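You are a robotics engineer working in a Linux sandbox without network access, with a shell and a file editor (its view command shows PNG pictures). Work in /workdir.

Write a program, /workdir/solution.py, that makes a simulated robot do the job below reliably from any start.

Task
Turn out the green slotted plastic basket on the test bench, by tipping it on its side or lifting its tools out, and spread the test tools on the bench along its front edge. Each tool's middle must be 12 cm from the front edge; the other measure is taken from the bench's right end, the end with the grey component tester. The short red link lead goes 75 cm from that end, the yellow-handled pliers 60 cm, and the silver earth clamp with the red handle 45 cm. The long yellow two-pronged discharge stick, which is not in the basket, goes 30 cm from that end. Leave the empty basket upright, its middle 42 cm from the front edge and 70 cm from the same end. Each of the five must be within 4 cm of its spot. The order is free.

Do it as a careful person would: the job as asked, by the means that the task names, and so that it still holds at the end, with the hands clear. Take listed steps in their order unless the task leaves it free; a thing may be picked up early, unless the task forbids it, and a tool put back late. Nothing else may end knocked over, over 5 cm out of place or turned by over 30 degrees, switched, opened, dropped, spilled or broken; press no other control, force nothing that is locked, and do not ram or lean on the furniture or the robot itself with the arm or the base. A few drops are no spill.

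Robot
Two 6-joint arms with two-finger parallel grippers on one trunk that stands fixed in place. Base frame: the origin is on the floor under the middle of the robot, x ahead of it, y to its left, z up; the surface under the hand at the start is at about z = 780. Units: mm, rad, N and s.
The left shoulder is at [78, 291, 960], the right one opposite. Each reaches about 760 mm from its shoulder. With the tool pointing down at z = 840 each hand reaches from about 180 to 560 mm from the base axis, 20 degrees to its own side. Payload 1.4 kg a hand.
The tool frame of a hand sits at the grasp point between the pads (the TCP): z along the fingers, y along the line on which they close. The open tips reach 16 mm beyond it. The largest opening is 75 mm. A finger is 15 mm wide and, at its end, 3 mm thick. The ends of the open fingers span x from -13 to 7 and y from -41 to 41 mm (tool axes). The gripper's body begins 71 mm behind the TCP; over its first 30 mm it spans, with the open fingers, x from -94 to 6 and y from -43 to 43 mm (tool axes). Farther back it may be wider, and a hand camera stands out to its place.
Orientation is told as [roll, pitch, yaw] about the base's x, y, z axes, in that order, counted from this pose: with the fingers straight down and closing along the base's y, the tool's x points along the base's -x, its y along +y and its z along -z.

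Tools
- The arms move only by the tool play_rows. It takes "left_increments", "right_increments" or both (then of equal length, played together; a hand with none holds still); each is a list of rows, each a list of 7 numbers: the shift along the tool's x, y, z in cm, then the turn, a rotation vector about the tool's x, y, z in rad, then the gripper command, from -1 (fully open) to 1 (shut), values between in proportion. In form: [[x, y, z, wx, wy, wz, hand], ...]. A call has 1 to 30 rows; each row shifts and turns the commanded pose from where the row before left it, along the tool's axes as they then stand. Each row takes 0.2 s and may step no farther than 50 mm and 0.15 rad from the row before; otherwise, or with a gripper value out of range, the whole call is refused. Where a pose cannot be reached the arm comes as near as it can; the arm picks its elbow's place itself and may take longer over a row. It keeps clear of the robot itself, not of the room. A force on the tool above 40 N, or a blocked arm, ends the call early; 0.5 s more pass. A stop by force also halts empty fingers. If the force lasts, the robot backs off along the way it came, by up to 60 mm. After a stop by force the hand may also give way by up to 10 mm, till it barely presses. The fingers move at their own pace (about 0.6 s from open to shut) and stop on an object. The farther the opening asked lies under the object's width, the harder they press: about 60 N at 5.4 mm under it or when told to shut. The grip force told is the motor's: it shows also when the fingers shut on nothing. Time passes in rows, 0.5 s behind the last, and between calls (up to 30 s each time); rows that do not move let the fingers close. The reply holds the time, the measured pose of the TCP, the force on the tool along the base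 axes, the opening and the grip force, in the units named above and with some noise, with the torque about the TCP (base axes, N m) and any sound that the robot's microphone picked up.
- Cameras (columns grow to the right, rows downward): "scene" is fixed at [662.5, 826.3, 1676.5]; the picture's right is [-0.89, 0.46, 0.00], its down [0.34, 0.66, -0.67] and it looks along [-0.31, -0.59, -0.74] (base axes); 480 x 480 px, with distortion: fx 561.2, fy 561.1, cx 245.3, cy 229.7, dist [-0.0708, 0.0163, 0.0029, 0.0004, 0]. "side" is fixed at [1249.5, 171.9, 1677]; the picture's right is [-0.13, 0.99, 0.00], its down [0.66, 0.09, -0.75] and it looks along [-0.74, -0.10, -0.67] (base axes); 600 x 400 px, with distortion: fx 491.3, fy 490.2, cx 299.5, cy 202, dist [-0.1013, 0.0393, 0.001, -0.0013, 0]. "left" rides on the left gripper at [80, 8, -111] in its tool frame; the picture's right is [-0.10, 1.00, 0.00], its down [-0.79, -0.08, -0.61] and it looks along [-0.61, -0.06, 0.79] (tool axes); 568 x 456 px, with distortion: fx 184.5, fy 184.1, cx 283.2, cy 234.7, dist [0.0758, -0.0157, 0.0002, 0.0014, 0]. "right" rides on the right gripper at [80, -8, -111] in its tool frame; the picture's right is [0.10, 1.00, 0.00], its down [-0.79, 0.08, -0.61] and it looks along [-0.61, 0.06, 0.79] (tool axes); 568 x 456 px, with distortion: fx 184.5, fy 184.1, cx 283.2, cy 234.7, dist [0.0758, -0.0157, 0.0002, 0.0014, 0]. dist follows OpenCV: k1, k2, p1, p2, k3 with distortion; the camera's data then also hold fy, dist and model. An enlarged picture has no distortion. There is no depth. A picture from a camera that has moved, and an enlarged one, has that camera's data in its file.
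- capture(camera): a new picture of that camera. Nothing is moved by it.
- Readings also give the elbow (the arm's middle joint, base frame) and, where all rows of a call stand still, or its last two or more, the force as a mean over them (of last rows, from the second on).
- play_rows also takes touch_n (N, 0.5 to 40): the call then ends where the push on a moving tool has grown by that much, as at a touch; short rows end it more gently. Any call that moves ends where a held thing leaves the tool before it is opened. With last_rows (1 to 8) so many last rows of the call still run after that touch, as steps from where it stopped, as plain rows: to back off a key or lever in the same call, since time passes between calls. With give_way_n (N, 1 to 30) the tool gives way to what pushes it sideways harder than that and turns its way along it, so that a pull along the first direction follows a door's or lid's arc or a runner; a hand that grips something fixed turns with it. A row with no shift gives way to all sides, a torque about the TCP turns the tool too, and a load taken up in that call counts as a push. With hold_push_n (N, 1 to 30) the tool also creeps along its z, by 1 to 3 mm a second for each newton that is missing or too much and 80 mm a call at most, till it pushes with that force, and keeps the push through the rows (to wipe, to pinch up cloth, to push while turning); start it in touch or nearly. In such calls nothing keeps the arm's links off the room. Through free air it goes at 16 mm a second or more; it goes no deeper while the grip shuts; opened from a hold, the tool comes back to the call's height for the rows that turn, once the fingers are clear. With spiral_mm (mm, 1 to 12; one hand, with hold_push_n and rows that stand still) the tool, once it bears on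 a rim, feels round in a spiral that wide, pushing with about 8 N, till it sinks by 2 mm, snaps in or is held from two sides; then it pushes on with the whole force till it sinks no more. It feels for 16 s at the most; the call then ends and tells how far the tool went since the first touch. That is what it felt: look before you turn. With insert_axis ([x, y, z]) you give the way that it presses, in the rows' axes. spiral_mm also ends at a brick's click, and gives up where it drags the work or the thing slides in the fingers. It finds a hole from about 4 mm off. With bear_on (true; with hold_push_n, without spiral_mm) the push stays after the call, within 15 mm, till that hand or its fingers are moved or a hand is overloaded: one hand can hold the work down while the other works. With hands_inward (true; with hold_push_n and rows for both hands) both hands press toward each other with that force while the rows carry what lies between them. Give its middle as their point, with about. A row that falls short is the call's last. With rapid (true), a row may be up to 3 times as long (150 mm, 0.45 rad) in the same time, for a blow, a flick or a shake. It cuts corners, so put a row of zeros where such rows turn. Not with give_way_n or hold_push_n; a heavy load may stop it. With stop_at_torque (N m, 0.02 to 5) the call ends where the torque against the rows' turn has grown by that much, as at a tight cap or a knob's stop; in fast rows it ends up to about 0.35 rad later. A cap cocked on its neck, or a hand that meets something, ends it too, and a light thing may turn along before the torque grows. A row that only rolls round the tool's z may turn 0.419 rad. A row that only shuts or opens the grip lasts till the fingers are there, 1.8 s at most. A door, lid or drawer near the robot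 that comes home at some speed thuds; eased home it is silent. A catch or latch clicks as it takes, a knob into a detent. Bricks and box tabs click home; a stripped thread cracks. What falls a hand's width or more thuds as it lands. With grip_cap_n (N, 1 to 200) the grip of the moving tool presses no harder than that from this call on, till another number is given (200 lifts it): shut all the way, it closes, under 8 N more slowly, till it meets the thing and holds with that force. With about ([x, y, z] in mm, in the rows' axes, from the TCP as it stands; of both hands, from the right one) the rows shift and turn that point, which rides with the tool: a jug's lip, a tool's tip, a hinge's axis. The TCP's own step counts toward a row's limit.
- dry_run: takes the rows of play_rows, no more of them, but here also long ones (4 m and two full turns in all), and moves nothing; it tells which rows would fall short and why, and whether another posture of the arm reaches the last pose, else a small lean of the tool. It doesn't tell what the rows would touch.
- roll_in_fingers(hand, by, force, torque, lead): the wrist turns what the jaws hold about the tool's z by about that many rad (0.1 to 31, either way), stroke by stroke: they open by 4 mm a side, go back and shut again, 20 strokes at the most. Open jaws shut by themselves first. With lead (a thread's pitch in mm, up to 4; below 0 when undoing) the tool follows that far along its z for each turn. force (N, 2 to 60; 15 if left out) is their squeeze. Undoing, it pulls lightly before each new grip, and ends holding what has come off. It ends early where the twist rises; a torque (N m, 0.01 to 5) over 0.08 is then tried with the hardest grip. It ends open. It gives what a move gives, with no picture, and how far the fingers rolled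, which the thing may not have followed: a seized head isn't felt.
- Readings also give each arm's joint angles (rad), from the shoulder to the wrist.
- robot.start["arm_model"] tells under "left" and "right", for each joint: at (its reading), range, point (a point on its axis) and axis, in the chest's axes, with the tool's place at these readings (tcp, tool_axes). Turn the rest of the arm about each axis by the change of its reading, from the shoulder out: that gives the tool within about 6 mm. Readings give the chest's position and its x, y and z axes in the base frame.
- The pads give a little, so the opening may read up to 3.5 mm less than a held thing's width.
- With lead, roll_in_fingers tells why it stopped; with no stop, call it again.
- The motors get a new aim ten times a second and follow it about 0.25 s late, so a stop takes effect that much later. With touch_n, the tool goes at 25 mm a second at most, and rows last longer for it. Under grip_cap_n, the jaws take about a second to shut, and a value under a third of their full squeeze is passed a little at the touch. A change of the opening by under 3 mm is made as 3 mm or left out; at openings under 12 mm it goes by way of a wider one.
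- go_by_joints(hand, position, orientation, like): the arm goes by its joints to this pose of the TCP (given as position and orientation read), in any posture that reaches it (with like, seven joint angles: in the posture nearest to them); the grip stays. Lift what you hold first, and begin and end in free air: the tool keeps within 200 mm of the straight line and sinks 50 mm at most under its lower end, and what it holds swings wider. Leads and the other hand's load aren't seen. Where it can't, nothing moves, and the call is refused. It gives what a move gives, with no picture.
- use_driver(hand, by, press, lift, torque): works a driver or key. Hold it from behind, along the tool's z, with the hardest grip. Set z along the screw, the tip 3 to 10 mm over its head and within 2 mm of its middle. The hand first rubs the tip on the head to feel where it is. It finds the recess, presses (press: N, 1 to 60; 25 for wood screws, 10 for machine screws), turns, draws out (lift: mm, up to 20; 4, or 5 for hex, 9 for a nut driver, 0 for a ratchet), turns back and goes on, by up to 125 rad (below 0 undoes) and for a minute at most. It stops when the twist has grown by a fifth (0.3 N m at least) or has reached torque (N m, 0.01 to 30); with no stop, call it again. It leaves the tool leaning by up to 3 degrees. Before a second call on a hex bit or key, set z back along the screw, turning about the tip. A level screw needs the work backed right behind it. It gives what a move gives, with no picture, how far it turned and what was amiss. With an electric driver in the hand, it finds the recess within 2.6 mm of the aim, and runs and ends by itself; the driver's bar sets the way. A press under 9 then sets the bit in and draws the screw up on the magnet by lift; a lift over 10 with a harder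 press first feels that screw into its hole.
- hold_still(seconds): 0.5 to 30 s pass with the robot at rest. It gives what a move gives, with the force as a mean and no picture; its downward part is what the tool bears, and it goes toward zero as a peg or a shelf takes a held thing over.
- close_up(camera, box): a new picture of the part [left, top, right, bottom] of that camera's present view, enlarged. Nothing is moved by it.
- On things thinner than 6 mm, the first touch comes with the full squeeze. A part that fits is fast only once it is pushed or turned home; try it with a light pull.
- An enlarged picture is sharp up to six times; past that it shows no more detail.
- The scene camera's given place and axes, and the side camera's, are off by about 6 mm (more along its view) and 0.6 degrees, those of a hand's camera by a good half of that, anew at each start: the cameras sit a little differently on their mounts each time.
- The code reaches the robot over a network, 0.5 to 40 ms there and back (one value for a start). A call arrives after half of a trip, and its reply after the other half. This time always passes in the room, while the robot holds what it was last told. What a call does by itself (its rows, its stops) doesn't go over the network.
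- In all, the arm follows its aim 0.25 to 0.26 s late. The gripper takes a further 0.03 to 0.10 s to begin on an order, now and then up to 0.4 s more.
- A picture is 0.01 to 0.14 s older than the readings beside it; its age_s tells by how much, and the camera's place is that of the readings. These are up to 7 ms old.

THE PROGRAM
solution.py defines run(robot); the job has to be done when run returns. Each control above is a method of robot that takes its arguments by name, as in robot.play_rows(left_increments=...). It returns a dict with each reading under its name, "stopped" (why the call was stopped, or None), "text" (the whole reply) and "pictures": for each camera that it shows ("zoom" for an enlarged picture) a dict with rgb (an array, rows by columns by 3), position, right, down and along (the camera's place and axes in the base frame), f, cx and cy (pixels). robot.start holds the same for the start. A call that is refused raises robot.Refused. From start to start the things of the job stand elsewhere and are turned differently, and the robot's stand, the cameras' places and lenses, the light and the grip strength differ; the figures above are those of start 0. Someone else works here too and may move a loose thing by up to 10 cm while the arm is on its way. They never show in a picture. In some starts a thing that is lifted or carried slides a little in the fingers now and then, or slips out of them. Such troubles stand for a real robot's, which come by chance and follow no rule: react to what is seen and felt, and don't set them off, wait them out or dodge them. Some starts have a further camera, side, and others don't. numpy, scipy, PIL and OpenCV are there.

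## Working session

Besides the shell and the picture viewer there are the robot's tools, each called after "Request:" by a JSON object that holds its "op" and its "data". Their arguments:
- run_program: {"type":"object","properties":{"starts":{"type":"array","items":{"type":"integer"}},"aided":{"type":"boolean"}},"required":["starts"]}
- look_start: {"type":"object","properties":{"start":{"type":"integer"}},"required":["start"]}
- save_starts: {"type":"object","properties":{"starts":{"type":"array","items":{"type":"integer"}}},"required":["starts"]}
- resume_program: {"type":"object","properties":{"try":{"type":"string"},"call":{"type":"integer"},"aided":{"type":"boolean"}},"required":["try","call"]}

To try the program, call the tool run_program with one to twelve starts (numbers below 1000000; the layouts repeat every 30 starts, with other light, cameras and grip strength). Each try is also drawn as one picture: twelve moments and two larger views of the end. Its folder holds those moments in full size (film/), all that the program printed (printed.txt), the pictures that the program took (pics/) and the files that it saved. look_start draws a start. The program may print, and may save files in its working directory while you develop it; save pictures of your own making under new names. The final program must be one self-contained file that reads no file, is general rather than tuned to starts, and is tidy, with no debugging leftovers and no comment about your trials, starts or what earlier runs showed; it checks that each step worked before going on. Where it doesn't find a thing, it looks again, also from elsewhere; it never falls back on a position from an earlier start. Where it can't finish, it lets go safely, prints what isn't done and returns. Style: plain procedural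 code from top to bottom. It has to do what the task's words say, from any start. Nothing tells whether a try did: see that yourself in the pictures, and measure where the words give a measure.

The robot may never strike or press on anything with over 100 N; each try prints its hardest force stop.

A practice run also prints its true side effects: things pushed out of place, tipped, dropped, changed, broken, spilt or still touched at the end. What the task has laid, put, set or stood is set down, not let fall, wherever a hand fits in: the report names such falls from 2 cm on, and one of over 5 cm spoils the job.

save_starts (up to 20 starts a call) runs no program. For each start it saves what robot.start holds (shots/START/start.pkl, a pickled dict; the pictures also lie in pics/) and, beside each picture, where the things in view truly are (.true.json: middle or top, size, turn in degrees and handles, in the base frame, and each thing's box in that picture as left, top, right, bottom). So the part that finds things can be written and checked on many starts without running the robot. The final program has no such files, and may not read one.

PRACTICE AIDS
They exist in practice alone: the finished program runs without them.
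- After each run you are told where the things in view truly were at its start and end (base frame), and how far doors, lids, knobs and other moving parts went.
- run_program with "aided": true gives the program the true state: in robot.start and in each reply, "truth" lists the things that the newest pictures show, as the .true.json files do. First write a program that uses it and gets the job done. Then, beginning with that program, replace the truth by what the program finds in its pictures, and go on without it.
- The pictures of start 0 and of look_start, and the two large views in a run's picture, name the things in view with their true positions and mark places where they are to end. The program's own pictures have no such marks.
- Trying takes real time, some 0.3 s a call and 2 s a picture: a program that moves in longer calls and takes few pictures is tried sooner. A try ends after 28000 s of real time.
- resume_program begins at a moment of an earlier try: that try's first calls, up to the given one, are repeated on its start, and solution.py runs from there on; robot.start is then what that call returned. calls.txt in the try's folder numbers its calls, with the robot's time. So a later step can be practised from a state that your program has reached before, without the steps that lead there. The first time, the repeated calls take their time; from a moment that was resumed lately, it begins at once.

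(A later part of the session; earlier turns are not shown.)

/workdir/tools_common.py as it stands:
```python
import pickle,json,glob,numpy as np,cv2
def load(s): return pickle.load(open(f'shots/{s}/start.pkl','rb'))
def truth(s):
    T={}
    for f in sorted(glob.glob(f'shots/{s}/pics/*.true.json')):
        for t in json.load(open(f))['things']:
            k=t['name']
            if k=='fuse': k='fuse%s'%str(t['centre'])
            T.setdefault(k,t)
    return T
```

Request:
{"op": "run_program", "data": {"starts": [0], "aided": true}}

```text
start 0: the program ran to its end; ended at 18 s after 34 calls; force stops 0; side effects: none; picture: runs/002_start0/film.png
truly, at the start (base frame, mm): link lead middle [503.0, 119.0, 814.0], turned -2.0 degrees; test bench front strip top [330.0, 60.0, 780.0], turned -90.0 degrees; pliers middle [512.0, 117.0, 791.0], turned -90.0 degrees; earth clamp middle [460.0, 118.0, 794.0], turned -90.0 degrees; discharge stick middle [466.0, -221.0, 792.0], turned -94.0 degrees; mesh basket middle [500.0, 118.0, 810.0], turned -90.0 degrees; test bench top [620.0, 0.0, 780.0], turned -90.0 degrees; earth clamp jaw middle [460.0, 118.0, 809.0], turned to -0.0 degrees (shut 0.0, open 17.0); fuse middle [590.0, -102.0, 787.0], turned -80.0 degrees; fuse middle [585.0, -182.0, 787.0], turned -98.0 degrees; relay middle [600.0, -282.0, 791.0], turned -90.0 degrees
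truly, at the end (base frame, mm): link lead middle [503.0, 119.0, 814.0], turned -2.0 degrees; test bench front strip top [330.0, 60.0, 780.0], turned -90.0 degrees; pliers middle [512.0, 117.0, 791.0], turned -90.0 degrees; earth clamp middle [460.0, 118.0, 794.0], turned -90.0 degrees; discharge stick middle [466.0, -221.0, 792.0], turned -94.0 degrees; mesh basket middle [500.0, 118.0, 810.0], turned -90.0 degrees; test bench top [620.0, 0.0, 780.0], turned -90.0 degrees; earth clamp jaw middle [460.0, 118.0, 809.0], turned to -0.0 degrees (shut 0.0, open 17.0); fuse middle [590.0, -102.0, 787.0], turned -80.0 degrees; fuse middle [585.0, -182.0, 787.0], turned -98.0 degrees; transistor module middle [670.0, -122.0, 794.0], turned -90.0 degrees; relay middle [600.0, -282.0, 791.0], turned -90.0 degrees
truly, parts that move: earth clamp jaw turns from 0 (shut) to 17 (open) degrees: -0 at the start, -0 to -0 on the way, -0 at the end
39276885986 target [500. 118. 890.] -1.5707963267948966 0 
 clock: 12.7
left_position: [426.4, 135.5, 897.8]
left_orientation: [-0.007, 0.0, -1.562]
left_force: [7.5, -4.5, -0.1]
left_wrist_torque: [0.03, 0.01, 0.06]
left_opening: 75.1
left_grasp_force: 0.0
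left_joint angles: [0.515, 0.621, 0.0, 1.333, 1.192, 1.567, -1.047]
left_elbow: [211.0, 214.1, 1175.0]
right_position: [262.5, -74.8, 996.2]
right_orientation: [-0.003, -0.004, 0.003]
right_force: [-0.5, -0.2, 0.0]
right_wrist_torque: [0.02, 0.02, 0.0]
right_opening: 75.1
right_grasp_force: 0.1
right_joint angles: [0.742, 0.239, 0.0, 1.491, 1.41, 1.576, 0.738]
right_elbow: [121.1, -244.0, 1216.0]
left joints allow a turn about the tool's z of: [0.873, -3.142]
chest position: [0.0, -0.1, 960.1]
chest axes: [[1.0, 0.0, 0.0], [0.0, 1.0, 0.0], [0.0, 0.0, 1.0]] []
every row is in reach
6.0343382358551025 target [500. 118. 890.] 0 0 
 clock: 16.1
left_position: [424.1, 132.4, 900.3]
left_orientation: [-0.005, 0.0, -0.012]
left_force: [0.4, -1.5, 0.6]
left_wrist_torque: [-0.01, 0.03, -0.08]
left_opening: 75.1
left_grasp_force: 0.0
left_joint angles: [0.389, 0.698, 0.0, 1.199, 1.243, 1.567, 0.377]
left_elbow: [236.1, 228.0, 1162.0]
right_position: [262.5, -74.8, 996.2]
right_orientation: [-0.003, -0.004, 0.003]
right_force: [0.0, -0.2, 0.3]
right_wrist_torque: [0.01, 0.0, -0.03]
right_opening: 75.1
right_grasp_force: 0.0
right_joint angles: [0.742, 0.239, 0.0, 1.491, 1.41, 1.576, 0.738]
right_elbow: [121.1, -244.0, 1216.0]
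left joints allow a turn about the tool's z of: [2.443, -1.571]
chest position: [0.0, -0.1, 960.1]
chest axes: [[1.0, 0.0, 0.0], [0.0, 1.0, 0.0], [0.0, 0.0, 1.0]] []
every row is in reach
2.7010445594787598 target [420. 118. 890.] 0 -0.6 
 clock: 17.7
left_position: [346.1, 134.3, 900.7]
left_orientation: [-0.009, -0.599, -0.003]
left_force: [4.6, -2.8, 0.9]
left_wrist_torque: [0.03, 0.09, -0.07]
left_opening: 75.1
left_grasp_force: 0.1
left_joint angles: [0.623, -0.03, 0.0, 2.232, 0.428, 1.897, 0.531]
left_elbow: [70.0, 293.0, 1223.7]
right_position: [262.5, -74.8, 996.3]
right_orientation: [-0.003, -0.004, 0.003]
right_force: [-0.2, 0.3, 1.2]
right_wrist_torque: [0.04, -0.02, -0.02]
right_opening: 75.1
right_grasp_force: 0.1
right_joint angles: [0.742, 0.239, 0.0, 1.491, 1.41, 1.576, 0.738]
right_elbow: [121.1, -244.0, 1216.0]
left joints allow a turn about the tool's z of: [2.793, -1.571]
chest position: [0.0, -0.1, 960.1]
chest axes: [[1.0, 0.0, 0.0], [0.0, 1.0, 0.0], [0.0, 0.0, 1.0]] []
```

```bash
cd /workdir; ls runs/* runs/002_start0/*; cat runs/002_start0/calls.txt; grep -v -E "^(right_|chest)" runs/002_start0/printed.txt | cut -c1-900 | head -90
```

```text
runs/002_start0/calls.txt
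runs/002_start0/film.png
runs/002_start0/log.pkl
runs/002_start0/printed.txt
runs/002_start0/solution.py

runs/002_start0:
calls.txt
film
film.png
log.pkl
pics
printed.txt
solution.py

runs/002_start0/film:
00_0s.png
01_0s.png
02_7s.png
03_7s.png
04_7s.png
05_13s.png
06_13s.png
07_18s.png
08_18s.png
09_18s.png
10_18s.png
11_18s.png

runs/002_start0/pics:
000_left.json
000_left.png
000_right.json
000_right.png
000_scene.json
000_scene.png
000_side.json
000_side.png
001_zoom.json
001_zoom.png
002_zoom.json
002_zoom.png
003_zoom.json
003_zoom.png
004_zoom.json
004_zoom.png
007_left.json
007_left.png
008_zoom.json
008_zoom.png
009_side.json
009_side.png
012_left.json
012_left.png
013_zoom.json
013_zoom.png
014_side.json
014_side.png
018_left.json
018_left.png
019_zoom.json
019_zoom.png
020_side.json
020_side.png
024_left.json
024_left.png
025_zoom.json
025_zoom.png
026_side.json
026_side.png
029_left.json
029_left.png
030_zoom.json
030_zoom.png
031_side.json
031_side.png
034_left.json
034_left.png
035_zoom.json
035_zoom.png
037_side.json
037_side.png
1 0.2 s close_up
2 0.2 s close_up
3 0.2 s close_up
4 0.3 s close_up
5 0.3 s dry_run
6 2.0 s play_rows
7 2.0 s capture
8 2.1 s close_up
9 2.1 s capture
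10 2.1 s dry_run
11 3.2 s play_rows
12 3.2 s capture
13 3.3 s close_up
14 3.3 s capture
15 3.4 s dry_run
16 6.7 s play_rows
17 6.7 s capture
18 6.7 s close_up
19 6.7 s capture
20 6.8 s dry_run
21 12.7 s play_rows
22 12.7 s capture
23 12.7 s close_up
24 12.7 s capture
25 12.8 s dry_run
26 16.1 s play_rows
27 16.1 s capture
28 16.1 s close_up
29 16.1 s capture
30 16.2 s dry_run
31 17.7 s play_rows
32 17.7 s capture
33 17.7 s close_up
34 17.7 s capture
<class 'list'> [{'name': 'link lead', 'centre': [503.0, 119.0, 814.0], 'size': [122.0, 16.0, 16.0], 'yaw': -2.0, 'tilt': 15, 'foot_top_z': [794.0, 835.0]}, {'name': 'test bench front strip', 'top': [330.0, 60.0, 780.0], 'size': [1080.0, 220.0], 'yaw': -90.0}, {'name': 'pliers', 'centre': [512.0, 117.0, 791.0], 'size': [173.0, 40.0, 16.0], 'yaw': -90.0, 'tilt': 1, 'foot_top_z': [781.0, 800.0], 'handles': [[520.0, 157.0, 790.0]]}, {'name': 'earth clamp', 'centre': [460.0, 118.0, 794.0], 'size': [150.0, 28.0, 22.0], 'yaw': -90.0, 'tilt': 0, 'foot_top_z': [783.0, 805.0]}, {'name': 'discharge stick', 'centre': [4
2.0191521644592285 3.66 times; it has an f, cx and cy of its own {'position': array([ 662.5,  826.3, 1676.5]), 'right': array([-0.8854,  0.4648,  0.    ]), 'down': array([ 0.3447,  0.6567, -0.6708]), 'along': array([-0.3117, -0.5939, -0.7417]), 'f': 2053.5, 'cx': 583.3, 'cy': 132.5, 'age_s': 0.037, 'rgb': (480, 480, 3)} ['stopped', 'text', '3.66 times; it has an f, cx and cy of its own', 'truth', 'pictures']
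1.030714988708496 3.62 times; it has an f, cx and cy of its own {'position': array([ 662.5,  826.3, 1676.5]), 'right': array([-0.8854,  0.4648,  0.    ]), 'down': array([ 0.3447,  0.6567, -0.6708]), 'along': array([-0.3117, -0.5939, -0.7417]), 'f': 2029.6, 'cx': 720.1, 'cy': 488.9, 'age_s': 0.044, 'rgb': (480, 480, 3)} ['stopped', 'text', '3.62 times; it has an f, cx and cy of its own', 'truth', 'pictures']
1.084763765335083 3.01 times; it has an f, cx and cy of its own {'position': array([1249.5,  171.9, 1677. ]), 'right': array([-0.1333,  0.9911,  0.    ]), 'down': array([ 0.661 ,  0.0889, -0.7451]), 'along': array([-0.7384, -0.0993, -0.667 ]), 'f': 1478.4, 'cx': 240.3, 'cy': 9.0, 'age_s': 0.031, 'rgb': (396, 600, 3)} ['stopped', 'text', '3.01 times; it has an f, cx and cy of its own', 'truth', 'pictures']
0.953131914138794 2.99 times; it has an f, cx and cy of its own {'position': array([1249.5,  171.9, 1677. ]), 'right': array([-0.1333,  0.9911,  0.    ]), 'down': array([ 0.661 ,  0.0889, -0.7451]), 'along': array([-0.7384, -0.0993, -0.667 ]), 'f': 1468.7, 'cx': 649.4, 'cy': 66.9, 'age_s': 0.028, 'rgb': (396, 600, 3)} ['stopped', 'text', '2.99 times; it has an f, cx and cy of its own', 'truth', 'pictures']
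left hand would fall short: row 6, 7, 8 (row 6: joint 4 at its end (1 is at the shoulder); short by 19.0 mm and 0.0 rad; no clear posture reaches the last pose from here; it does with the tool turned by [0.0, -0.262, 0.0] rad about the base axes)
2.6413512229919434 target [500. 118. 960.] 0 0 
 clock: 2.0
left_position: [436.2, 127.2, 973.0]
left_orientation: [-0.033, -0.065, 0.002]
left_force: [-5.6, 1.7, -3.2]
left_wrist_torque: [-0.19, -0.39, 0.05]
left_opening: 75.1
left_grasp_force: 0.0
left_joint angles: [0.387, 0.702, 0.0, 0.895, 1.473, 1.566, 0.387]
left_elbow: [236.1, 228.0, 1162.1]
left hand out of reach, approached as far as the arm can: row 6 (row 6: joint 4 at its end (1 is at the shoulder); short by 24.0 mm and 0.0 rad)
left joints allow a turn about the tool's z of: [2.443, -1.571]
every row is in reach
2.0320839881896973 target [500. 118. 890.] 0 0 
 clock: 3.2
left_position: [425.1, 131.7, 897.0]
left_orientation: [-0.002, 0.01, 0.002]
left_force: [6.8, -2.8, 1.3]
left_wrist_torque: [-0.02, 0.06, 0.02]
left_opening: 75.1
left_grasp_force: 0.1
left_joint angles: [0.387, 0.716, 0.0, 1.185, 1.25, 1.566, 0.389]
left_elbow: [238.9, 227.0, 1158.9]
left joints allow a turn about the tool's z of: [2.443, -1.571]
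every row is in reach
5.6627421379089355 target [500. 118. 890.] 1.5707963267948966 0 
 clock: 6.7
left_position: [425.3, 134.8, 898.6]
left_orientation: [0.007, 0.002, 1.562]
left_force: [6.0, -1.6, 0.1]
left_wrist_torque: [-0.02, -0.01, -0.06]
left_opening: 75.1
left_grasp_force: 0.1
left_joint angles: [0.319, 0.475, 0.0, 1.56, 1.112, 1.567, 1.881]
left_elbow: [193.9, 255.9, 1195.0]
left joints allow a turn about the tool's z of: [4.014, 0.0]
every row is in reach
10.662739276885986 target [500. 118. 890.] -1.5707963267948966 0 
 clock: 12.7
left_position: [426.4, 135.5, 897.8]
left_orientation: [-0.007, 0.0, -1.562]
left_force: [7.5, -4.5, -0.1]
left_wrist_torque: [0.03, 0.01, 0.06]
left_opening: 75.1
left_grasp_force: 0.0
left_joint angles: [0.515, 0.621, 0.0, 1.333, 1.192, 1.567, -1.047]
left_elbow: [211.0, 214.1, 1175.0]
left joints allow a turn about the tool's z of: [0.873, -3.142]
every row is in reach
6.0343382358551025 target [500. 118. 890.] 0 0 
 clock: 16.1
left_position: [424.1, 132.4, 900.3]
left_orientation: [-0.005, 0.0, -0.012]
left_force: [0.4, -1.5, 0.6]
left_wrist_torque: [-0.01, 0.03, -0.08]
left_opening: 75.1
left_grasp_force: 0.0
left_joint angles: [0.389, 0.698, 0.0, 1.199, 1.243, 1.567, 0.377]
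left_elbow: [236.1, 228.0, 1162.0]
left joints allow a turn about the tool's z of: [2.443, -1.571]
every row is in reach
2.7010445594787598 target [420. 118. 890.] 0 -0.6 
 clock: 17.7
left_position: [346.1, 134.3, 900.7]
left_orientation: [-0.009, -0.599, -0.003]
left_force: [4.6, -2.8, 0.9]
left_wrist_torque: [0.03, 0.09, -0.07]
left_opening: 75.1
left_grasp_force: 0.1
left_joint angles: [0.623, -0.03, 0.0, 2.232, 0.428, 1.897, 0.531]
left_elbow: [70.0, 293.0, 1223.7]
left joints allow a turn about the tool's z of: [2.793, -1.571]
```

View /workdir/runs/002_start0/film.png

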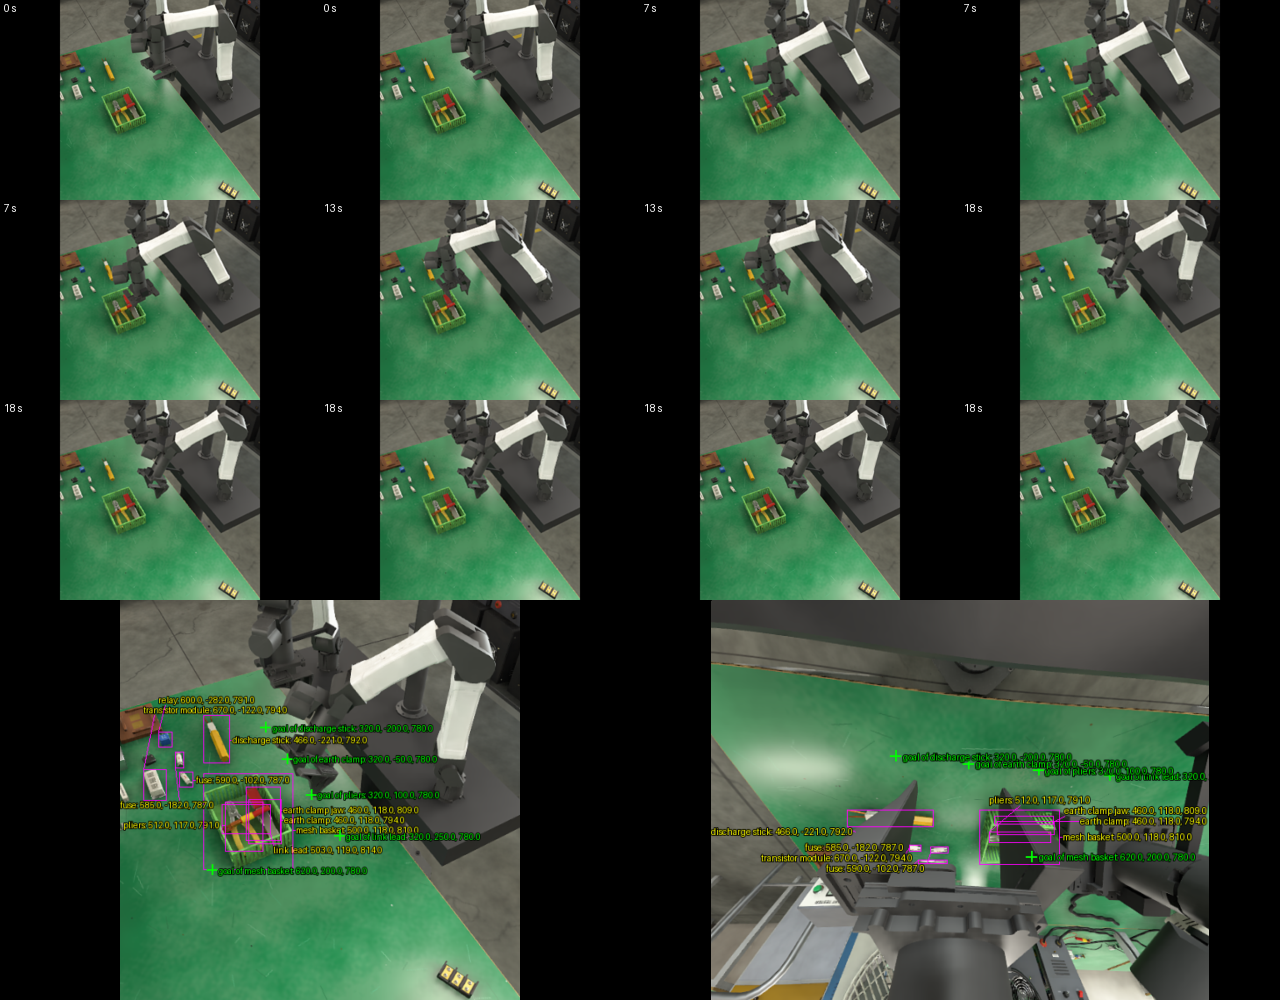

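```bash
cd /workdir; python3 -c "
import cv2,numpy as np
d='runs/002_start0/pics/'
ims=[cv2.resize(cv2.imread(d+f),None,fx=1.5,fy=1.5,interpolation=cv2.INTER_CUBIC) for f in ['001_zoom.png','002_zoom.png','003_zoom.png','004_zoom.png']]
a=np.hstack(ims[:2]); b=np.hstack(ims[2:])
a=np.pad(a,((0,0),(0,b.shape[1]-a.shape[1]),(0,0)))
cv2.imwrite('v/a.png',np.vstack([a,b]))
ims=[cv2.imread(d+f) for f in ['012_left.png','018_left.png','024_left.png']]
zs=[cv2.imread(d+f) for f in ['013_zoom.png','019_zoom.png','025_zoom.png']]
print([z.shape for z in zs])
zs=[cv2.resize(z,(568,568)) for z in zs]
cv2.imwrite('v/b.png',np.vstack([np.hstack(ims),np.hstack(zs)]))
"
```

```text
[(453, 568, 3), (453, 568, 3), (453, 568, 3)]
```

View /workdir/v/a.png

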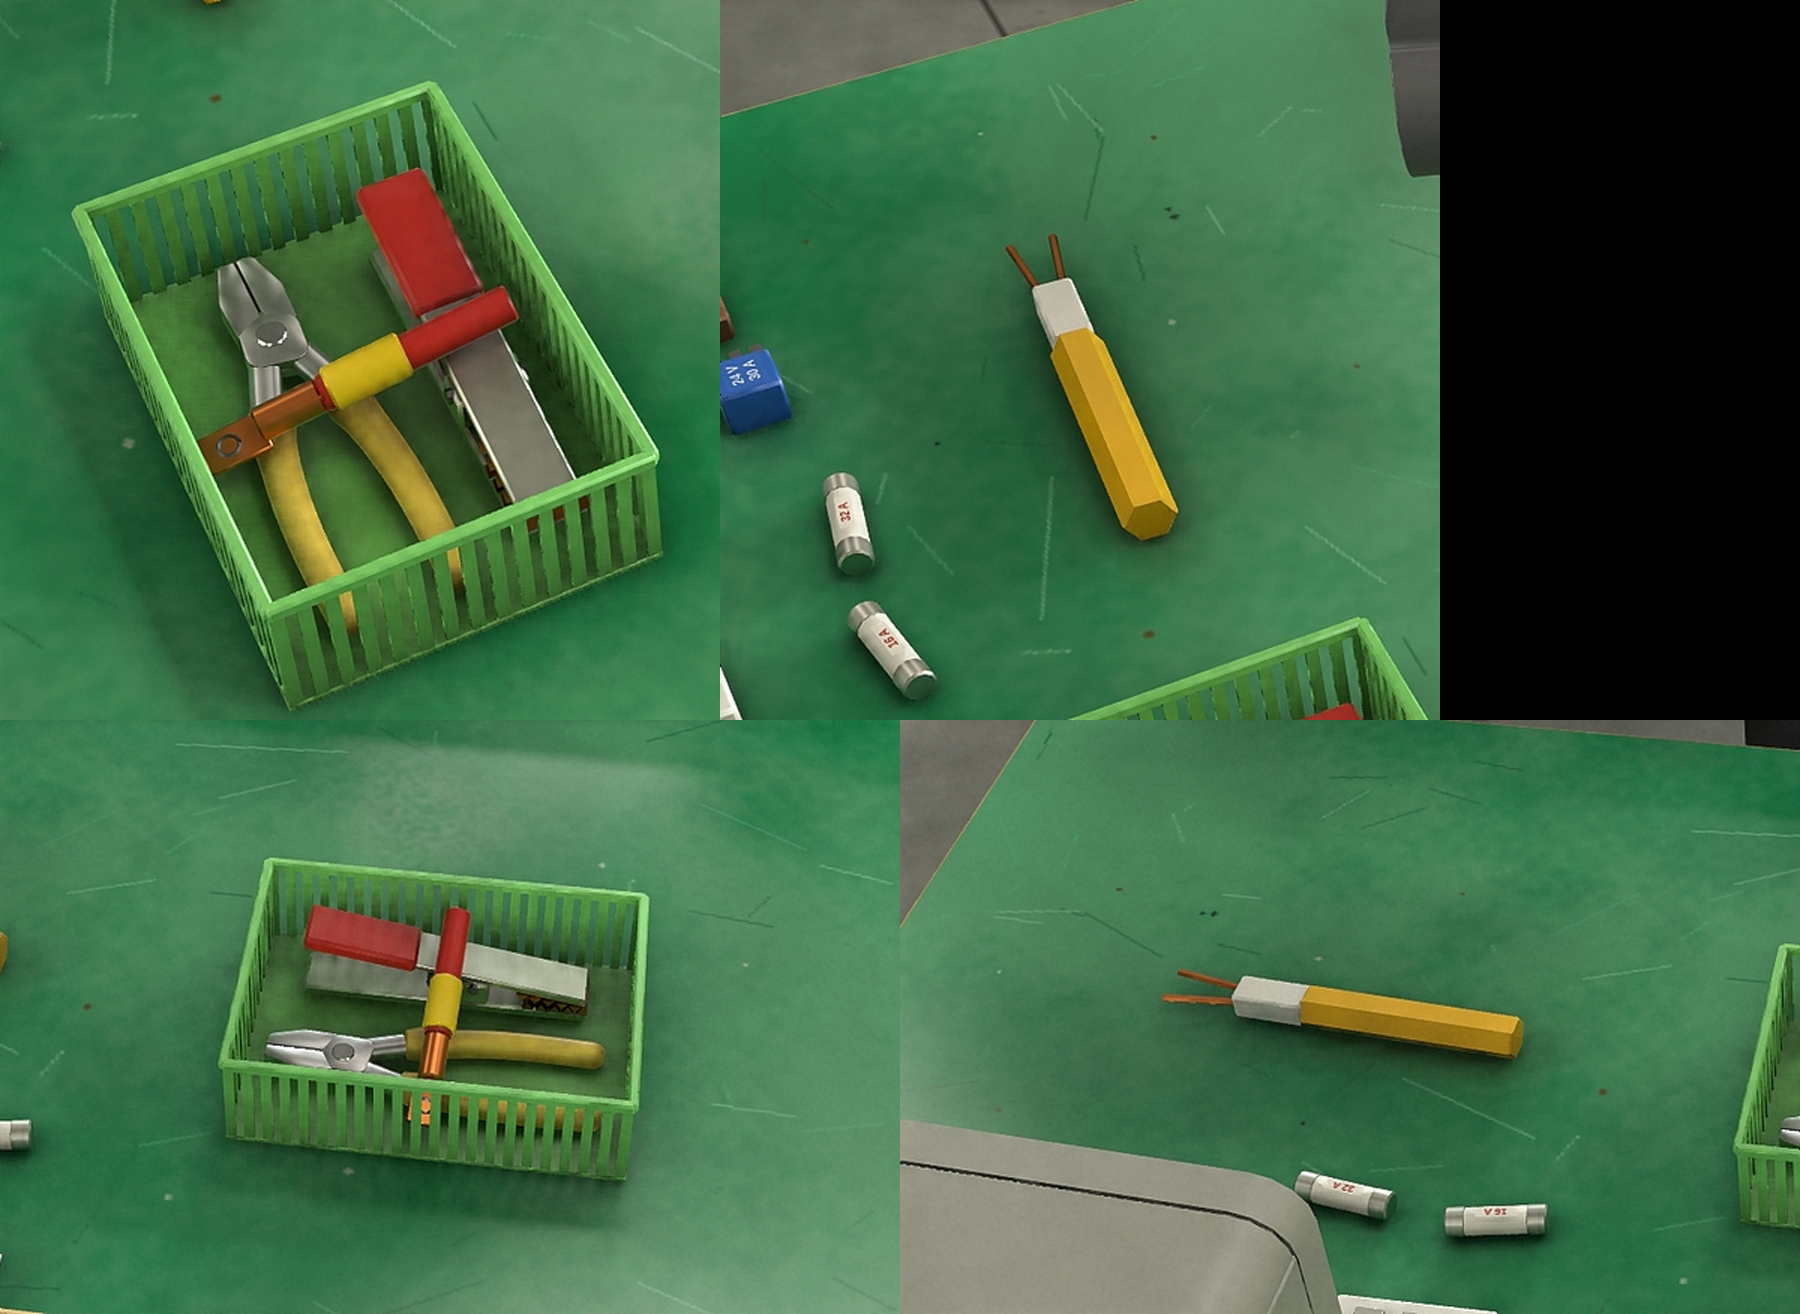

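View /workdir/v/b.png

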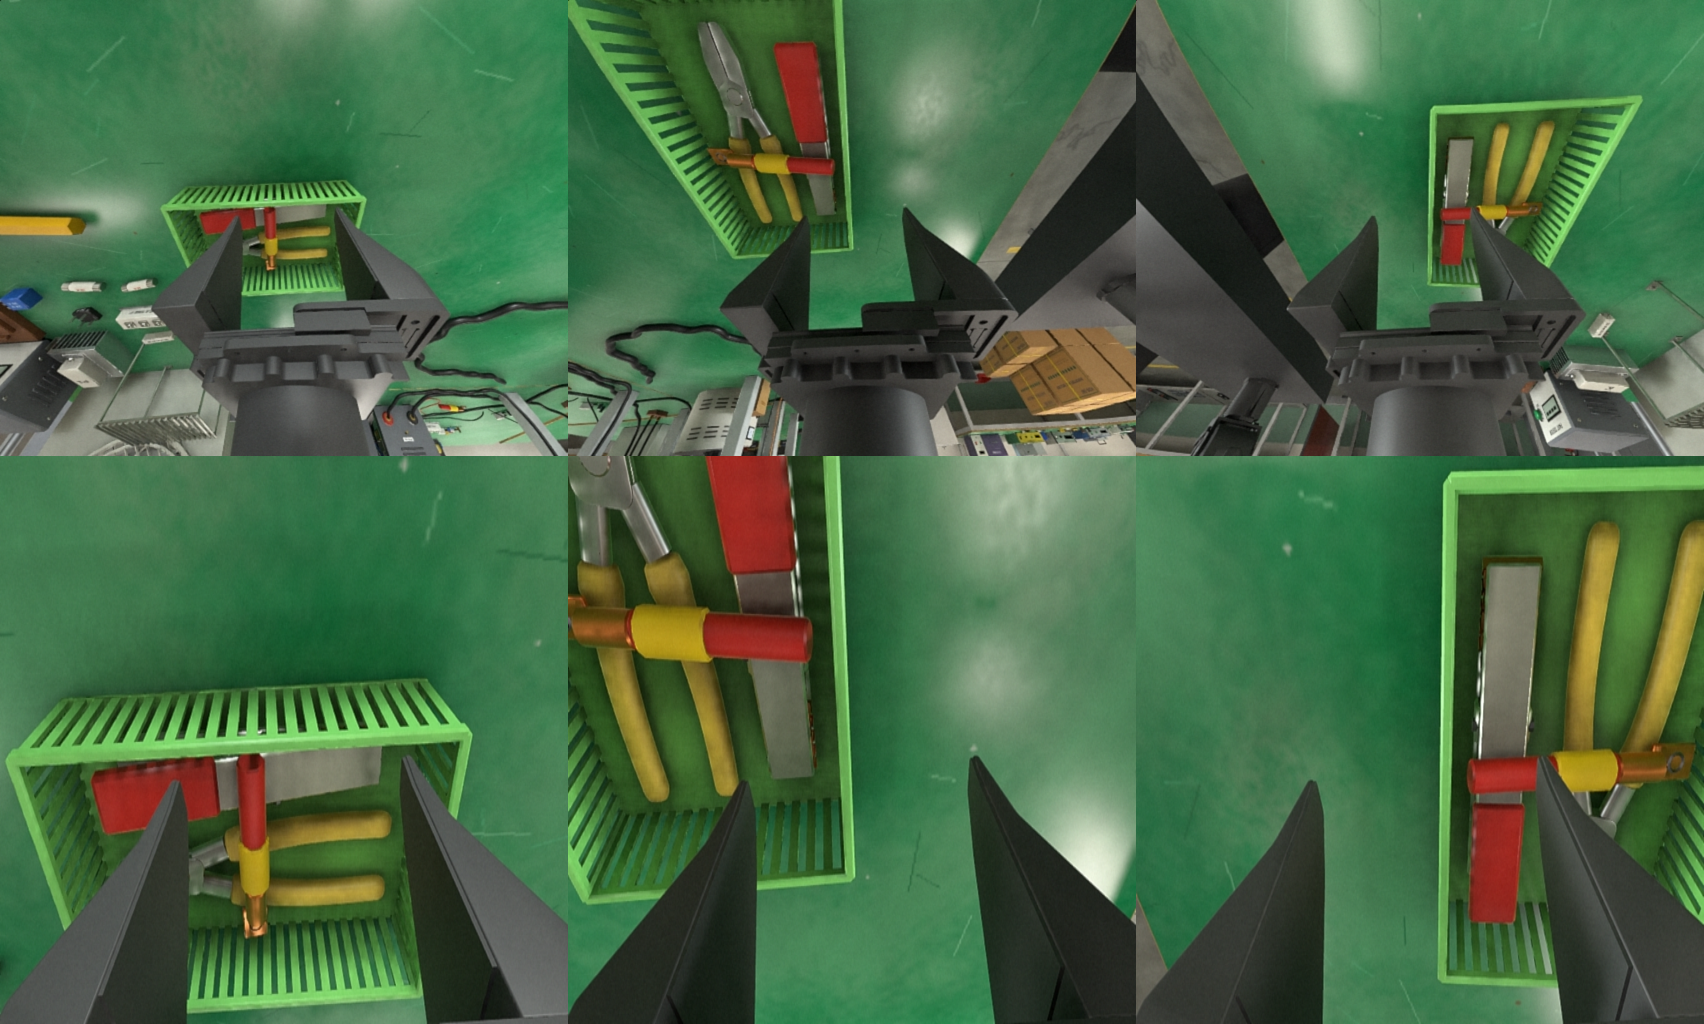

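```bash
cd /workdir; cat > kin.py <<'E'
import numpy as np
from scipy.spatial.transform import Rotation as Rot
DOWN=np.diag([-1.,1,-1])
def turn(w): return Rot.from_rotvec(w).as_matrix()
def ori(yaw,pitch=0,roll=0): return Rot.from_euler('xyz',[roll,pitch,yaw]).as_matrix()@DOWN
J=[0,1,3,4,5,6]
def arm(start,h):
    m=start['arm_model'][h]; c=np.array(start['chest position'],float)
    return dict(at=np.array(m['at'])[J],rng=np.array(m['range'])[J],pt=np.array(m['point'])[J]+c,ax=np.array(m['axis'])[J],tcp=np.array(m['tcp'])+c,R=np.array(m['tool_axes']).T)
def fk(a,q):
    Rs=Rot.from_rotvec(a['ax']*(q-a['at'])[:,None]).as_matrix()
    R=np.eye(3);t=np.zeros(3);P=[];A=[]
    for Ri,p,x in zip(Rs,a['pt'],a['ax']):
        P.append(R@p+t);A.append(R@x)
        t=t+R@(p-Ri@p);R=R@Ri
    return R@a['tcp']+t,R@a['R'],np.array(P),np.array(A)
def ik(a,p,R,q):
    q=np.array(q,float)
    for _ in range(40):
        p1,R1,P,A=fk(a,q)
        e=np.r_[p-p1,200*Rot.from_matrix(R@R1.T).as_rotvec()]
        if np.linalg.norm(e)<0.3: return q
        Jm=np.vstack([np.cross(A,p1-P).T,200*A.T])
        d=np.linalg.solve(Jm.T@Jm+25*np.eye(6),Jm.T@e)
        q=q+d*min(1,0.4/np.abs(d).max())
    return None
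E
python3 -c "
from kin import *
from tools_common import *
s=load(0);a=arm(s,'left')
import pickle
L=pickle.load(open('runs/002_start0/log.pkl','rb'))
for r in L:
    if 'left_joint angles' in r:
        p,R,_,_=fk(a,np.array(r['left_joint angles'])[J]); print(p.round(1),r['left_position'],Rot.from_matrix(R@DOWN).as_euler('xyz').round(3),r['left_orientation'])
print(list(L[4]), list(L[5]))
for name,f in [('yaw0',lambda t:ori(0,-t)),('yaw90 lean out',lambda t:turn([0,-t,0])@ori(np.pi/2)),('yaw-90 lean out',lambda t:turn([0,-t,0])@ori(-np.pi/2))]:
  for z in [800,880,930]:
    out=[]
    for t in [0,0.15,0.3,0.45,0.6]:
        q=a['at'];ok=[]
        for x in range(200,800,10):
            q1=ik(a,np.array([x,300,z]),f(t),q)
            if q1 is None: continue
            q=q1
            if np.all(q>a['rng'][:,0]+0.1) and np.all(q<a['rng'][:,1]-0.1) and q[2]>0.45: ok.append(x-60)
        out.append((min(ok),max(ok)) if ok else None)
    print(name,z,out)
"

```

```text
[436.4 127.7 972.7] [436.2, 127.2, 973.0] [-0.031 -0.065  0.001] [-0.033, -0.065, 0.002]
[425.3 132.2 896.8] [425.1, 131.7, 897.0] [-0.001  0.01   0.002] [-0.002, 0.01, 0.002]
[425.3 134.4 898.6] [425.3, 134.8, 898.6] [0.006 0.002 1.562] [0.007, 0.002, 1.562]
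[426.8 135.4 898.5] [426.4, 135.5, 897.8] [-6.000e-03 -1.000e-03 -1.562e+00] [-0.007, 0.0, -1.562]
[424.2 132.5 900.4] [424.1, 132.4, 900.3] [-0.004 -0.    -0.012] [-0.005, 0.0, -0.012]
[346.  134.1 901.2] [346.1, 134.3, 900.7] [-0.008 -0.599 -0.003] [-0.009, -0.599, -0.003]
['stopped', 'text', 'clock', 'left_position', 'left_orientation', 'left_force', 'left_wrist_torque', 'left_opening', 'left_grasp_force', 'left_joint angles', 'left_elbow', 'left hand out of reach, approached as far as the arm can', 'right_position', 'right_orientation', 'right_force', 'right_wrist_torque', 'right_opening', 'right_grasp_force', 'right_joint angles', 'right_elbow', "left joints allow a turn about the tool's z of", 'chest position', 'chest axes', 'truth', 'pictures'] ['stopped', 'text', 'taken', 'truth', 'pictures']
yaw0 800 [(140, 480), (140, 510), (140, 550), (170, 590), (210, 620)]
yaw0 880 [(140, 450), (140, 490), (140, 530), (140, 570), (140, 610)]
yaw0 930 [(140, 410), (140, 470), (140, 510), (140, 550), (140, 590)]
yaw90 lean out 800 [(140, 520), (140, 560), (170, 590), (220, 630), (260, 660)]
yaw90 lean out 880 [(140, 490), (140, 540), (140, 580), (140, 610), (140, 650)]
yaw90 lean out 930 [(140, 450), (140, 510), (140, 560), (140, 600), (140, 630)]
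yaw-90 lean out 800 [(140, 520), (140, 560), (170, 590), (220, 630), (260, 660)]
yaw-90 lean out 880 [(140, 490), (140, 540), (140, 580), (140, 610), (140, 650)]
yaw-90 lean out 930 [(140, 450), (140, 510), (140, 560), (140, 600), (140, 630)]
```

```bash
cd /workdir; cat > devlib.py <<'E'
import numpy as np, pickle, time, cv2
from scipy.spatial.transform import Rotation as Rot
DOWN=np.diag([-1.,1,-1])
def turn(w): return Rot.from_rotvec(w).as_matrix()
def ori(yaw,pitch=0,roll=0): return Rot.from_euler('xyz',[roll,pitch,yaw]).as_matrix()@DOWN
def pose(r,h):
    return np.array(r[h+'_position'],float), Rot.from_euler('xyz',r[h+'_orientation']).as_matrix()@DOWN
def proj(c,P):
    R=np.array([c['right'],c['down'],c['along']]); q=(np.atleast_2d(P)-c['position'])@R.T
    K=np.array([[c['f'],0,c['cx']],[0,c.get('fy',c['f']),c['cy']],[0,0,1]])
    return cv2.projectPoints(q,np.zeros(3),np.zeros(3),K,np.array(c.get('dist',np.zeros(5)),float))[0][:,0]
def rows(p,R,p2,R2,g,step=30,astep=0.12):
    w=Rot.from_matrix(R.T@R2).as_rotvec()
    n=int(max(1,np.ceil(np.linalg.norm(p2-p)/step),np.ceil(np.linalg.norm(w)/astep)))
    out=[]
    for i in range(n):
        Ri=R@Rot.from_rotvec(w*i/n).as_matrix()
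        out.append([*(Ri.T@(p2-p)/n/10),*(w/n),g])
    return [[float(x) for x in r] for r in out]
S={};LOG=[]
def init(robot):
    S['robot']=robot
    for h in ['left','right']: S[h]=pose(robot.start,h)
    S['r']=robot.start
    LOG.append(('start',robot.start))
def go(h,p,R,g=-1,step=30,quiet=False,**kw):
    p=np.array(p,float)
    rw=rows(*S[h],p,R,g,step)
    r=S['robot'].play_rows(**{h+'_increments':rw},**kw)
    S[h]=(p,R);S['r']=r
    pm,Rm=pose(r,h)
    odd=[l for l in r['text'].split('\n') if not l.startswith(('left_','right_','chest','clock','left joints','right joints'))]
    print(h,'to',p.round(1),'err',(pm-p).round(1),Rot.from_matrix(Rm@R.T).as_rotvec().round(3),'F',r[h+'_force'],'open',r[h+'_opening'],r[h+'_grasp_force'],'q',r[h+'_joint angles'],r['stopped'],odd)
    if r['stopped'] or 'out of reach' in r['text']: S[h]=(pm,Rm)
    LOG.append(('move',r))
    return r
def snap(cam,tag=''):
    r=S['robot'].capture(camera=cam); LOG.append(('pic',cam,tag,r,S['r'])); return r
def zoom(cam,P,half,tag=''):
    u=proj(S['robot'].start['pictures'][cam],np.array(P,float))[0]
    r=S['robot'].close_up(camera=cam,box=[int(u[0]-half),int(u[1]-half),int(u[0]+half),int(u[1]+half)]); LOG.append(('zoom',cam,tag,r,S['r'])); return r
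def save(): pickle.dump(LOG,open('log.pkl','wb'))
E
cat devlib.py > solution.py; cat >> solution.py <<'E'
def run(robot):
    init(robot)
    T={t['name']:t for t in robot.start['truth']}
    b=np.array(T['mesh basket']['centre'],float)
    go('left',[350,170,1000],ori(0,-0.645))
    zoom('side',[320,170,1040],45,'edge')
    go('left',[350,170,1000],ori(0,-0.645),g=0.1);go('left',[350,170,1000],ori(0,-0.645),g=0.1)
    zoom('side',[320,170,1040],45,'edge half')
    go('left',[350,170,1000],turn([0,-0.645,0])@ori(np.pi/2))
    zoom('side',[320,170,1040],60,'flat')
    go('left',[330,280,900],ori(0),g=-1)
    go('left',[330,280,820],ori(0),g=-1)
    for z in range(808,775,-3):
        r=go('left',[330,280,z],ori(0),g=-1)
        if r['stopped']: break
    go('left',[330,280,830],ori(0),g=-1)
    go('left',[330,280,770],ori(0),g=-1,step=5,touch_n=5)
    go('left',[330,280,900],ori(0),g=-1)
    for d,R in [([0,0,90],ori(0,-0.25)),([0,0,60],ori(0,-0.25)),([0,0,80],ori(np.pi/2)),([-40,0,80],ori(np.pi/2)),([-40,0,80],ori(0)),([-40,0,80],ori(-np.pi/2)),([0,0,80],ori(-np.pi/2))]:
        go('left',b+d,R,g=-0.3); snap('left')
    save()
E
```

```text
(no output)
```

Request:
{"op": "run_program", "data": {"starts": [0], "aided": true}}

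```text
start 0: the program ran to its end; ended at 39 s after 37 calls; force stops 0; side effects: none; picture: runs/003_start0/film.png
truly, at the start (base frame, mm): link lead middle [503.0, 119.0, 814.0], turned -2.0 degrees; test bench front strip top [330.0, 60.0, 780.0], turned -90.0 degrees; pliers middle [512.0, 117.0, 791.0], turned -90.0 degrees; earth clamp middle [460.0, 118.0, 794.0], turned -90.0 degrees; discharge stick middle [466.0, -221.0, 792.0], turned -94.0 degrees; mesh basket middle [500.0, 118.0, 810.0], turned -90.0 degrees; test bench top [620.0, 0.0, 780.0], turned -90.0 degrees; earth clamp jaw middle [460.0, 118.0, 809.0], turned to -0.0 degrees (shut 0.0, open 17.0); fuse middle [590.0, -102.0, 787.0], turned -80.0 degrees; fuse middle [585.0, -182.0, 787.0], turned -98.0 degrees; relay middle [600.0, -282.0, 791.0], turned -90.0 degrees
truly, at the end (base frame, mm): link lead middle [503.0, 119.0, 814.0], turned -2.0 degrees; test bench front strip top [330.0, 60.0, 780.0], turned -90.0 degrees; pliers middle [512.0, 117.0, 791.0], turned -90.0 degrees; earth clamp middle [460.0, 118.0, 794.0], turned -90.0 degrees; discharge stick middle [466.0, -221.0, 792.0], turned -94.0 degrees; mesh basket middle [500.0, 118.0, 810.0], turned -90.0 degrees; test bench top [620.0, 0.0, 780.0], turned -90.0 degrees; earth clamp jaw middle [460.0, 118.0, 809.0], turned to -0.0 degrees (shut 0.0, open 17.0); fuse middle [590.0, -102.0, 787.0], turned -80.0 degrees; transistor module middle [670.0, -122.0, 794.0], turned -90.0 degrees; fuse middle [585.0, -182.0, 787.0], turned -98.0 degrees; power resistor middle [750.0, -132.0, 787.0], turned -85.0 degrees; bridge rectifier middle [660.0, -222.0, 790.0], turned -80.0 degrees; relay middle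 [600.0, -282.0, 791.0], turned -90.0 degrees
truly, parts that move: earth clamp jaw turns from 0 (shut) to 17 (open) degrees: -0 at the start, -0 to -0 on the way, -0 at the end
9 -0.011  0.005] F [-0.8, -0.3, 6.8] open 74.5 0.0 q [0.061, 0.41, 0.0, 2.119, 0.602, 1.564, 0.066] None []
left to [330. 280. 784.] err [ 3.2 -1.  11. ] [-0.009 -0.011  0.005] F [-0.5, 0.9, 8.7] open 74.5 0.1 q [0.061, 0.412, 0.0, 2.119, 0.6, 1.564, 0.066] None []
left to [330. 280. 781.] err [ 3.2 -1.  13.8] [-0.009 -0.011  0.005] F [-1.1, 0.8, 10.8] open 74.5 0.0 q [0.061, 0.412, 0.0, 2.119, 0.6, 1.564, 0.066] None []
left to [330. 280. 778.] err [ 3.3 -1.  16.3] [-0.012 -0.011  0.003] F [-0.5, 0.6, 12.9] open 74.5 0.0 q [0.059, 0.414, 0.0, 2.119, 0.599, 1.559, 0.063] None []
left to [330. 280. 830.] err [-3.  -0.6 -3.8] [-0.01   0.014  0.003] F [1.3, 0.4, -2.9] open 74.8 0.0 q [0.059, 0.337, 0.0, 2.079, 0.74, 1.559, 0.063] None []
left to [330. 280. 770.] err [ 1.4 -1.1 26.1] [-0.012 -0.004  0.003] F [0.1, -0.1, 0.3] open 74.8 0.1 q [0.059, 0.408, 0.0, 2.119, 0.609, 1.559, 0.063] stopped in row 9 (left hand): the force on the tool changed by as much as was asked; the commanded pose now lies on the row's line, as far along as the tool got ["stopped in row 9 (left hand): the force on the tool changed by as much as was asked; the commanded pose now lies on the row's line, as far along as the tool got"]
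left to [330. 280. 900.] err [-3.9  0.1 -4.1] [ 0.002  0.016 -0.   ] F [0.1, 0.4, -2.7] open 74.8 0.1 q [0.065, 0.215, 0.0, 1.93, 1.012, 1.573, 0.065] None []
left to [500. 118. 900.] err [ 0.3 -1.6  0.7] [ 0.002 -0.007 -0.008] F [-10.3, 5.8, -2.9] open 48.6 0.1 q [0.396, 0.791, 0.0, 1.025, 1.087, 1.669, 0.375] None []
left to [500. 118. 870.] err [ 0.  -1.3  4.6] [ 0.002 -0.007 -0.008] F [4.9, -1.9, 2.1] open 48.6 0.0 q [0.394, 0.798, 0.0, 1.117, 0.99, 1.669, 0.375] None []
left to [500. 118. 890.] err [-2.  -0.1 -8.9] [ 0.023  0.012 -0.01 ] F [2.0, -1.3, -0.9] open 48.6 0.1 q [0.311, 0.817, 0.0, 1.068, 1.276, 1.588, 1.873] None []
left to [460. 118. 890.] err [-0.5  1.3 -7. ] [ 0.023  0.012 -0.005] F [7.1, -1.7, 1.0] open 48.6 0.0 q [0.337, 0.646, 0.0, 1.349, 1.164, 1.588, 1.902] None []
left to [460. 118. 890.] err [0.5 0.  1.1] [ 0.007 -0.011  0.009] F [4.6, -1.2, 1.7] open 48.6 0.0 q [0.391, 0.895, 0.0, 0.888, 1.349, 1.581, 0.4] None []
left to [460. 118. 890.] err [-2.4  1.8 -7.3] [0.017 0.019 0.009] F [-6.3, 3.3, -3.1] open 48.6 0.0 q [0.515, 0.812, 0.0, 1.077, 1.279, 1.576, -1.047] None []
left to [500. 118. 890.] err [ 4.3 -5.9 -0.5] [-0.007 -0.028  0.002] F [-12.3, 5.9, -2.4] open 48.6 0.0 q [0.483, 1.016, 0.0, 0.67, 1.428, 1.578, -1.086] None []
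```

```bash
cd /workdir; head -20 runs/003_start0/printed.txt | cut -c1-260; ls runs/003_start0/pics | grep png; python3 -c "
import cv2,numpy as np,pickle
L=pickle.load(open('runs/003_start0/log.pkl','rb'))
ims=[]
for e in L:
    if e[0]=='zoom':
        c=e[3]['pictures']['zoom']; im=cv2.resize(np.clip((c['rgb'][:,:,::-1]/255.)**0.6*255,0,255).astype('uint8'),None,fx=1.5,fy=1.5)
        from devlib import *
        p,R=pose(e[4],'left')
        for z in range(-110,21,10):
            for y in [-37.5,0,37.5]:
                u=proj(c,p+R@np.array([0,y,z]))[0]*1.5
                cv2.circle(im,(int(u[0]),int(u[1])),2,(0,0,255) if z else (0,255,255),-1)
        ims.append(im[:594,:900]); print(c['f'],np.linalg.norm(c['position']-p),im.shape)
ims.append(ims[0]*0)
cv2.imwrite('v/a.png',np.vstack([np.hstack(ims[:2]),np.hstack(ims[2:])]))
"
```

```text
left to [ 350.  170. 1000.] err [-0.5 -0.3 -0.3] [-0.006  0.013  0.005] F [2.9, -1.5, 2.4] open 75.1 0.0 q [0.52, -0.194, 0.0, 1.993, 0.775, 1.866, 0.438] None []
left to [ 350.  170. 1000.] err [-0.5 -0.3 -0.3] [-0.002  0.01   0.006] F [2.3, -0.4, 2.4] open 33.7 0.1 q [0.522, -0.194, 0.0, 1.993, 0.775, 1.873, 0.44] None []
left to [ 350.  170. 1000.] err [-0.5 -0.3 -0.3] [-0.002  0.01   0.006] F [1.8, -1.0, 2.0] open 33.7 0.2 q [0.522, -0.194, 0.0, 1.993, 0.775, 1.873, 0.44] None []
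left to [ 350.  170. 1000.] err [ 0.3  0.3 -0.3] [ 0.001  0.003 -0.006] F [2.3, -1.9, 2.6] open 74.8 0.2 q [0.421, -0.408, 0.0, 2.251, 0.698, 1.817, 1.909] None []
left to [330. 280. 900.] err [-1.3 -1.   0.4] [-0.009 -0.005  0.01 ] F [-7.0, 1.3, -2.0] open 74.8 0.1 q [0.061, 0.201, 0.0, 1.925, 1.012, 1.564, 0.072] None []
left to [330. 280. 820.] err [3.2 0.1 3.7] [-0.009 -0.012  0.009] F [0.0, -0.4, 2.9] open 74.8 0.1 q [0.058, 0.34, 0.0, 2.08, 0.709, 1.564, 0.066] None []
left to [330. 280. 808.] err [ 1.9 -0.8  3.1] [-0.009 -0.007  0.007] F [0.8, 0.1, 1.7] open 74.8 0.0 q [0.061, 0.368, 0.0, 2.101, 0.665, 1.564, 0.068] None []
left to [330. 280. 805.] err [ 2.2 -0.5  3.2] [-0.009 -0.007  0.007] F [-0.6, 0.1, 2.6] open 74.8 0.1 q [0.059, 0.377, 0.0, 2.103, 0.653, 1.564, 0.066] None []
left to [330. 280. 802.] err [ 2.3 -0.8  3.7] [-0.009 -0.007  0.007] F [-0.1, 0.2, 1.1] open 74.8 0.0 q [0.061, 0.384, 0.0, 2.107, 0.642, 1.564, 0.068] None []
left to [330. 280. 799.] err [ 2.2 -0.8  3.1] [-0.009 -0.008  0.005] F [0.9, 0.4, 2.3] open 74.8 0.0 q [0.061, 0.391, 0.0, 2.114, 0.628, 1.564, 0.068] None []
left to [330. 280. 796.] err [ 2.5 -1.1  4. ] [-0.009 -0.007  0.005] F [-0.3, 0.3, 1.5] open 74.8 0.1 q [0.063, 0.398, 0.0, 2.114, 0.621, 1.564, 0.068] None []
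left to [330. 280. 793.] err [ 3.2 -0.4  3.2] [-0.009 -0.009  0.007] F [0.1, -0.6, 3.0] open 74.5 0.1 q [0.059, 0.408, 0.0, 2.117, 0.606, 1.564, 0.066] None []
left to [330. 280. 790.] err [ 3.3 -1.   5.8] [-0.009 -0.011  0.005] F [1.4, 0.5, 4.5] open 74.5 0.0 q [0.061, 0.41, 0.0, 2.119, 0.604, 1.564, 0.068] None []
left to [330. 280. 787.] err [ 3.3 -0.7  8.4] [-0.009 -0.011  0.005] F [-0.8, -0.3, 6.8] open 74.5 0.0 q [0.061, 0.41, 0.0, 2.119, 0.602, 1.564, 0.066] None []
left to [330. 280. 784.] err [ 3.2 -1.  11. ] [-0.009 -0.011  0.005] F [-0.5, 0.9, 8.7] open 74.5 0.1 q [0.061, 0.412, 0.0, 2.119, 0.6, 1.564, 0.066] None []
left to [330. 280. 781.] err [ 3.2 -1.  13.8] [-0.009 -0.011  0.005] F [-1.1, 0.8, 10.8] open 74.5 0.0 q [0.061, 0.412, 0.0, 2.119, 0.6, 1.564, 0.066] None []
left to [330. 280. 778.] err [ 3.3 -1.  16.3] [-0.012 -0.011  0.003] F [-0.5, 0.6, 12.9] open 74.5 0.0 q [0.059, 0.414, 0.0, 2.119, 0.599, 1.559, 0.063] None []
left to [330. 280. 830.] err [-3.  -0.6 -3.8] [-0.01   0.014  0.003] F [1.3, 0.4, -2.9] open 74.8 0.0 q [0.059, 0.337, 0.0, 2.079, 0.74, 1.559, 0.063] None []
left to [330. 280. 770.] err [ 1.4 -1.1 26.1] [-0.012 -0.004  0.003] F [0.1, -0.1, 0.3] open 74.8 0.1 q [0.059, 0.408, 0.0, 2.119, 0.609, 1.559, 0.063] stopped in row 9 (left hand): the force on the tool changed by as much as was asked; the commanded pose now 
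left to [330. 280. 900.] err [-3.9  0.1 -4.1] [ 0.002  0.016 -0.   ] F [0.1, 0.4, -2.7] open 74.8 0.1 q [0.065, 0.215, 0.0, 1.93, 1.012, 1.573, 0.065] None []
000_left.png
000_right.png
000_scene.png
000_side.png
002_zoom.png
005_zoom.png
008_zoom.png
029_left.png
031_left.png
034_left.png
036_left.png
038_left.png
041_left.png
043_left.png
2129.9 1126.383651337323 (594, 900, 3)
2129.9 1126.383651337323 (594, 900, 3)
1594.8 1125.7435276296285 (594, 900, 3)
```

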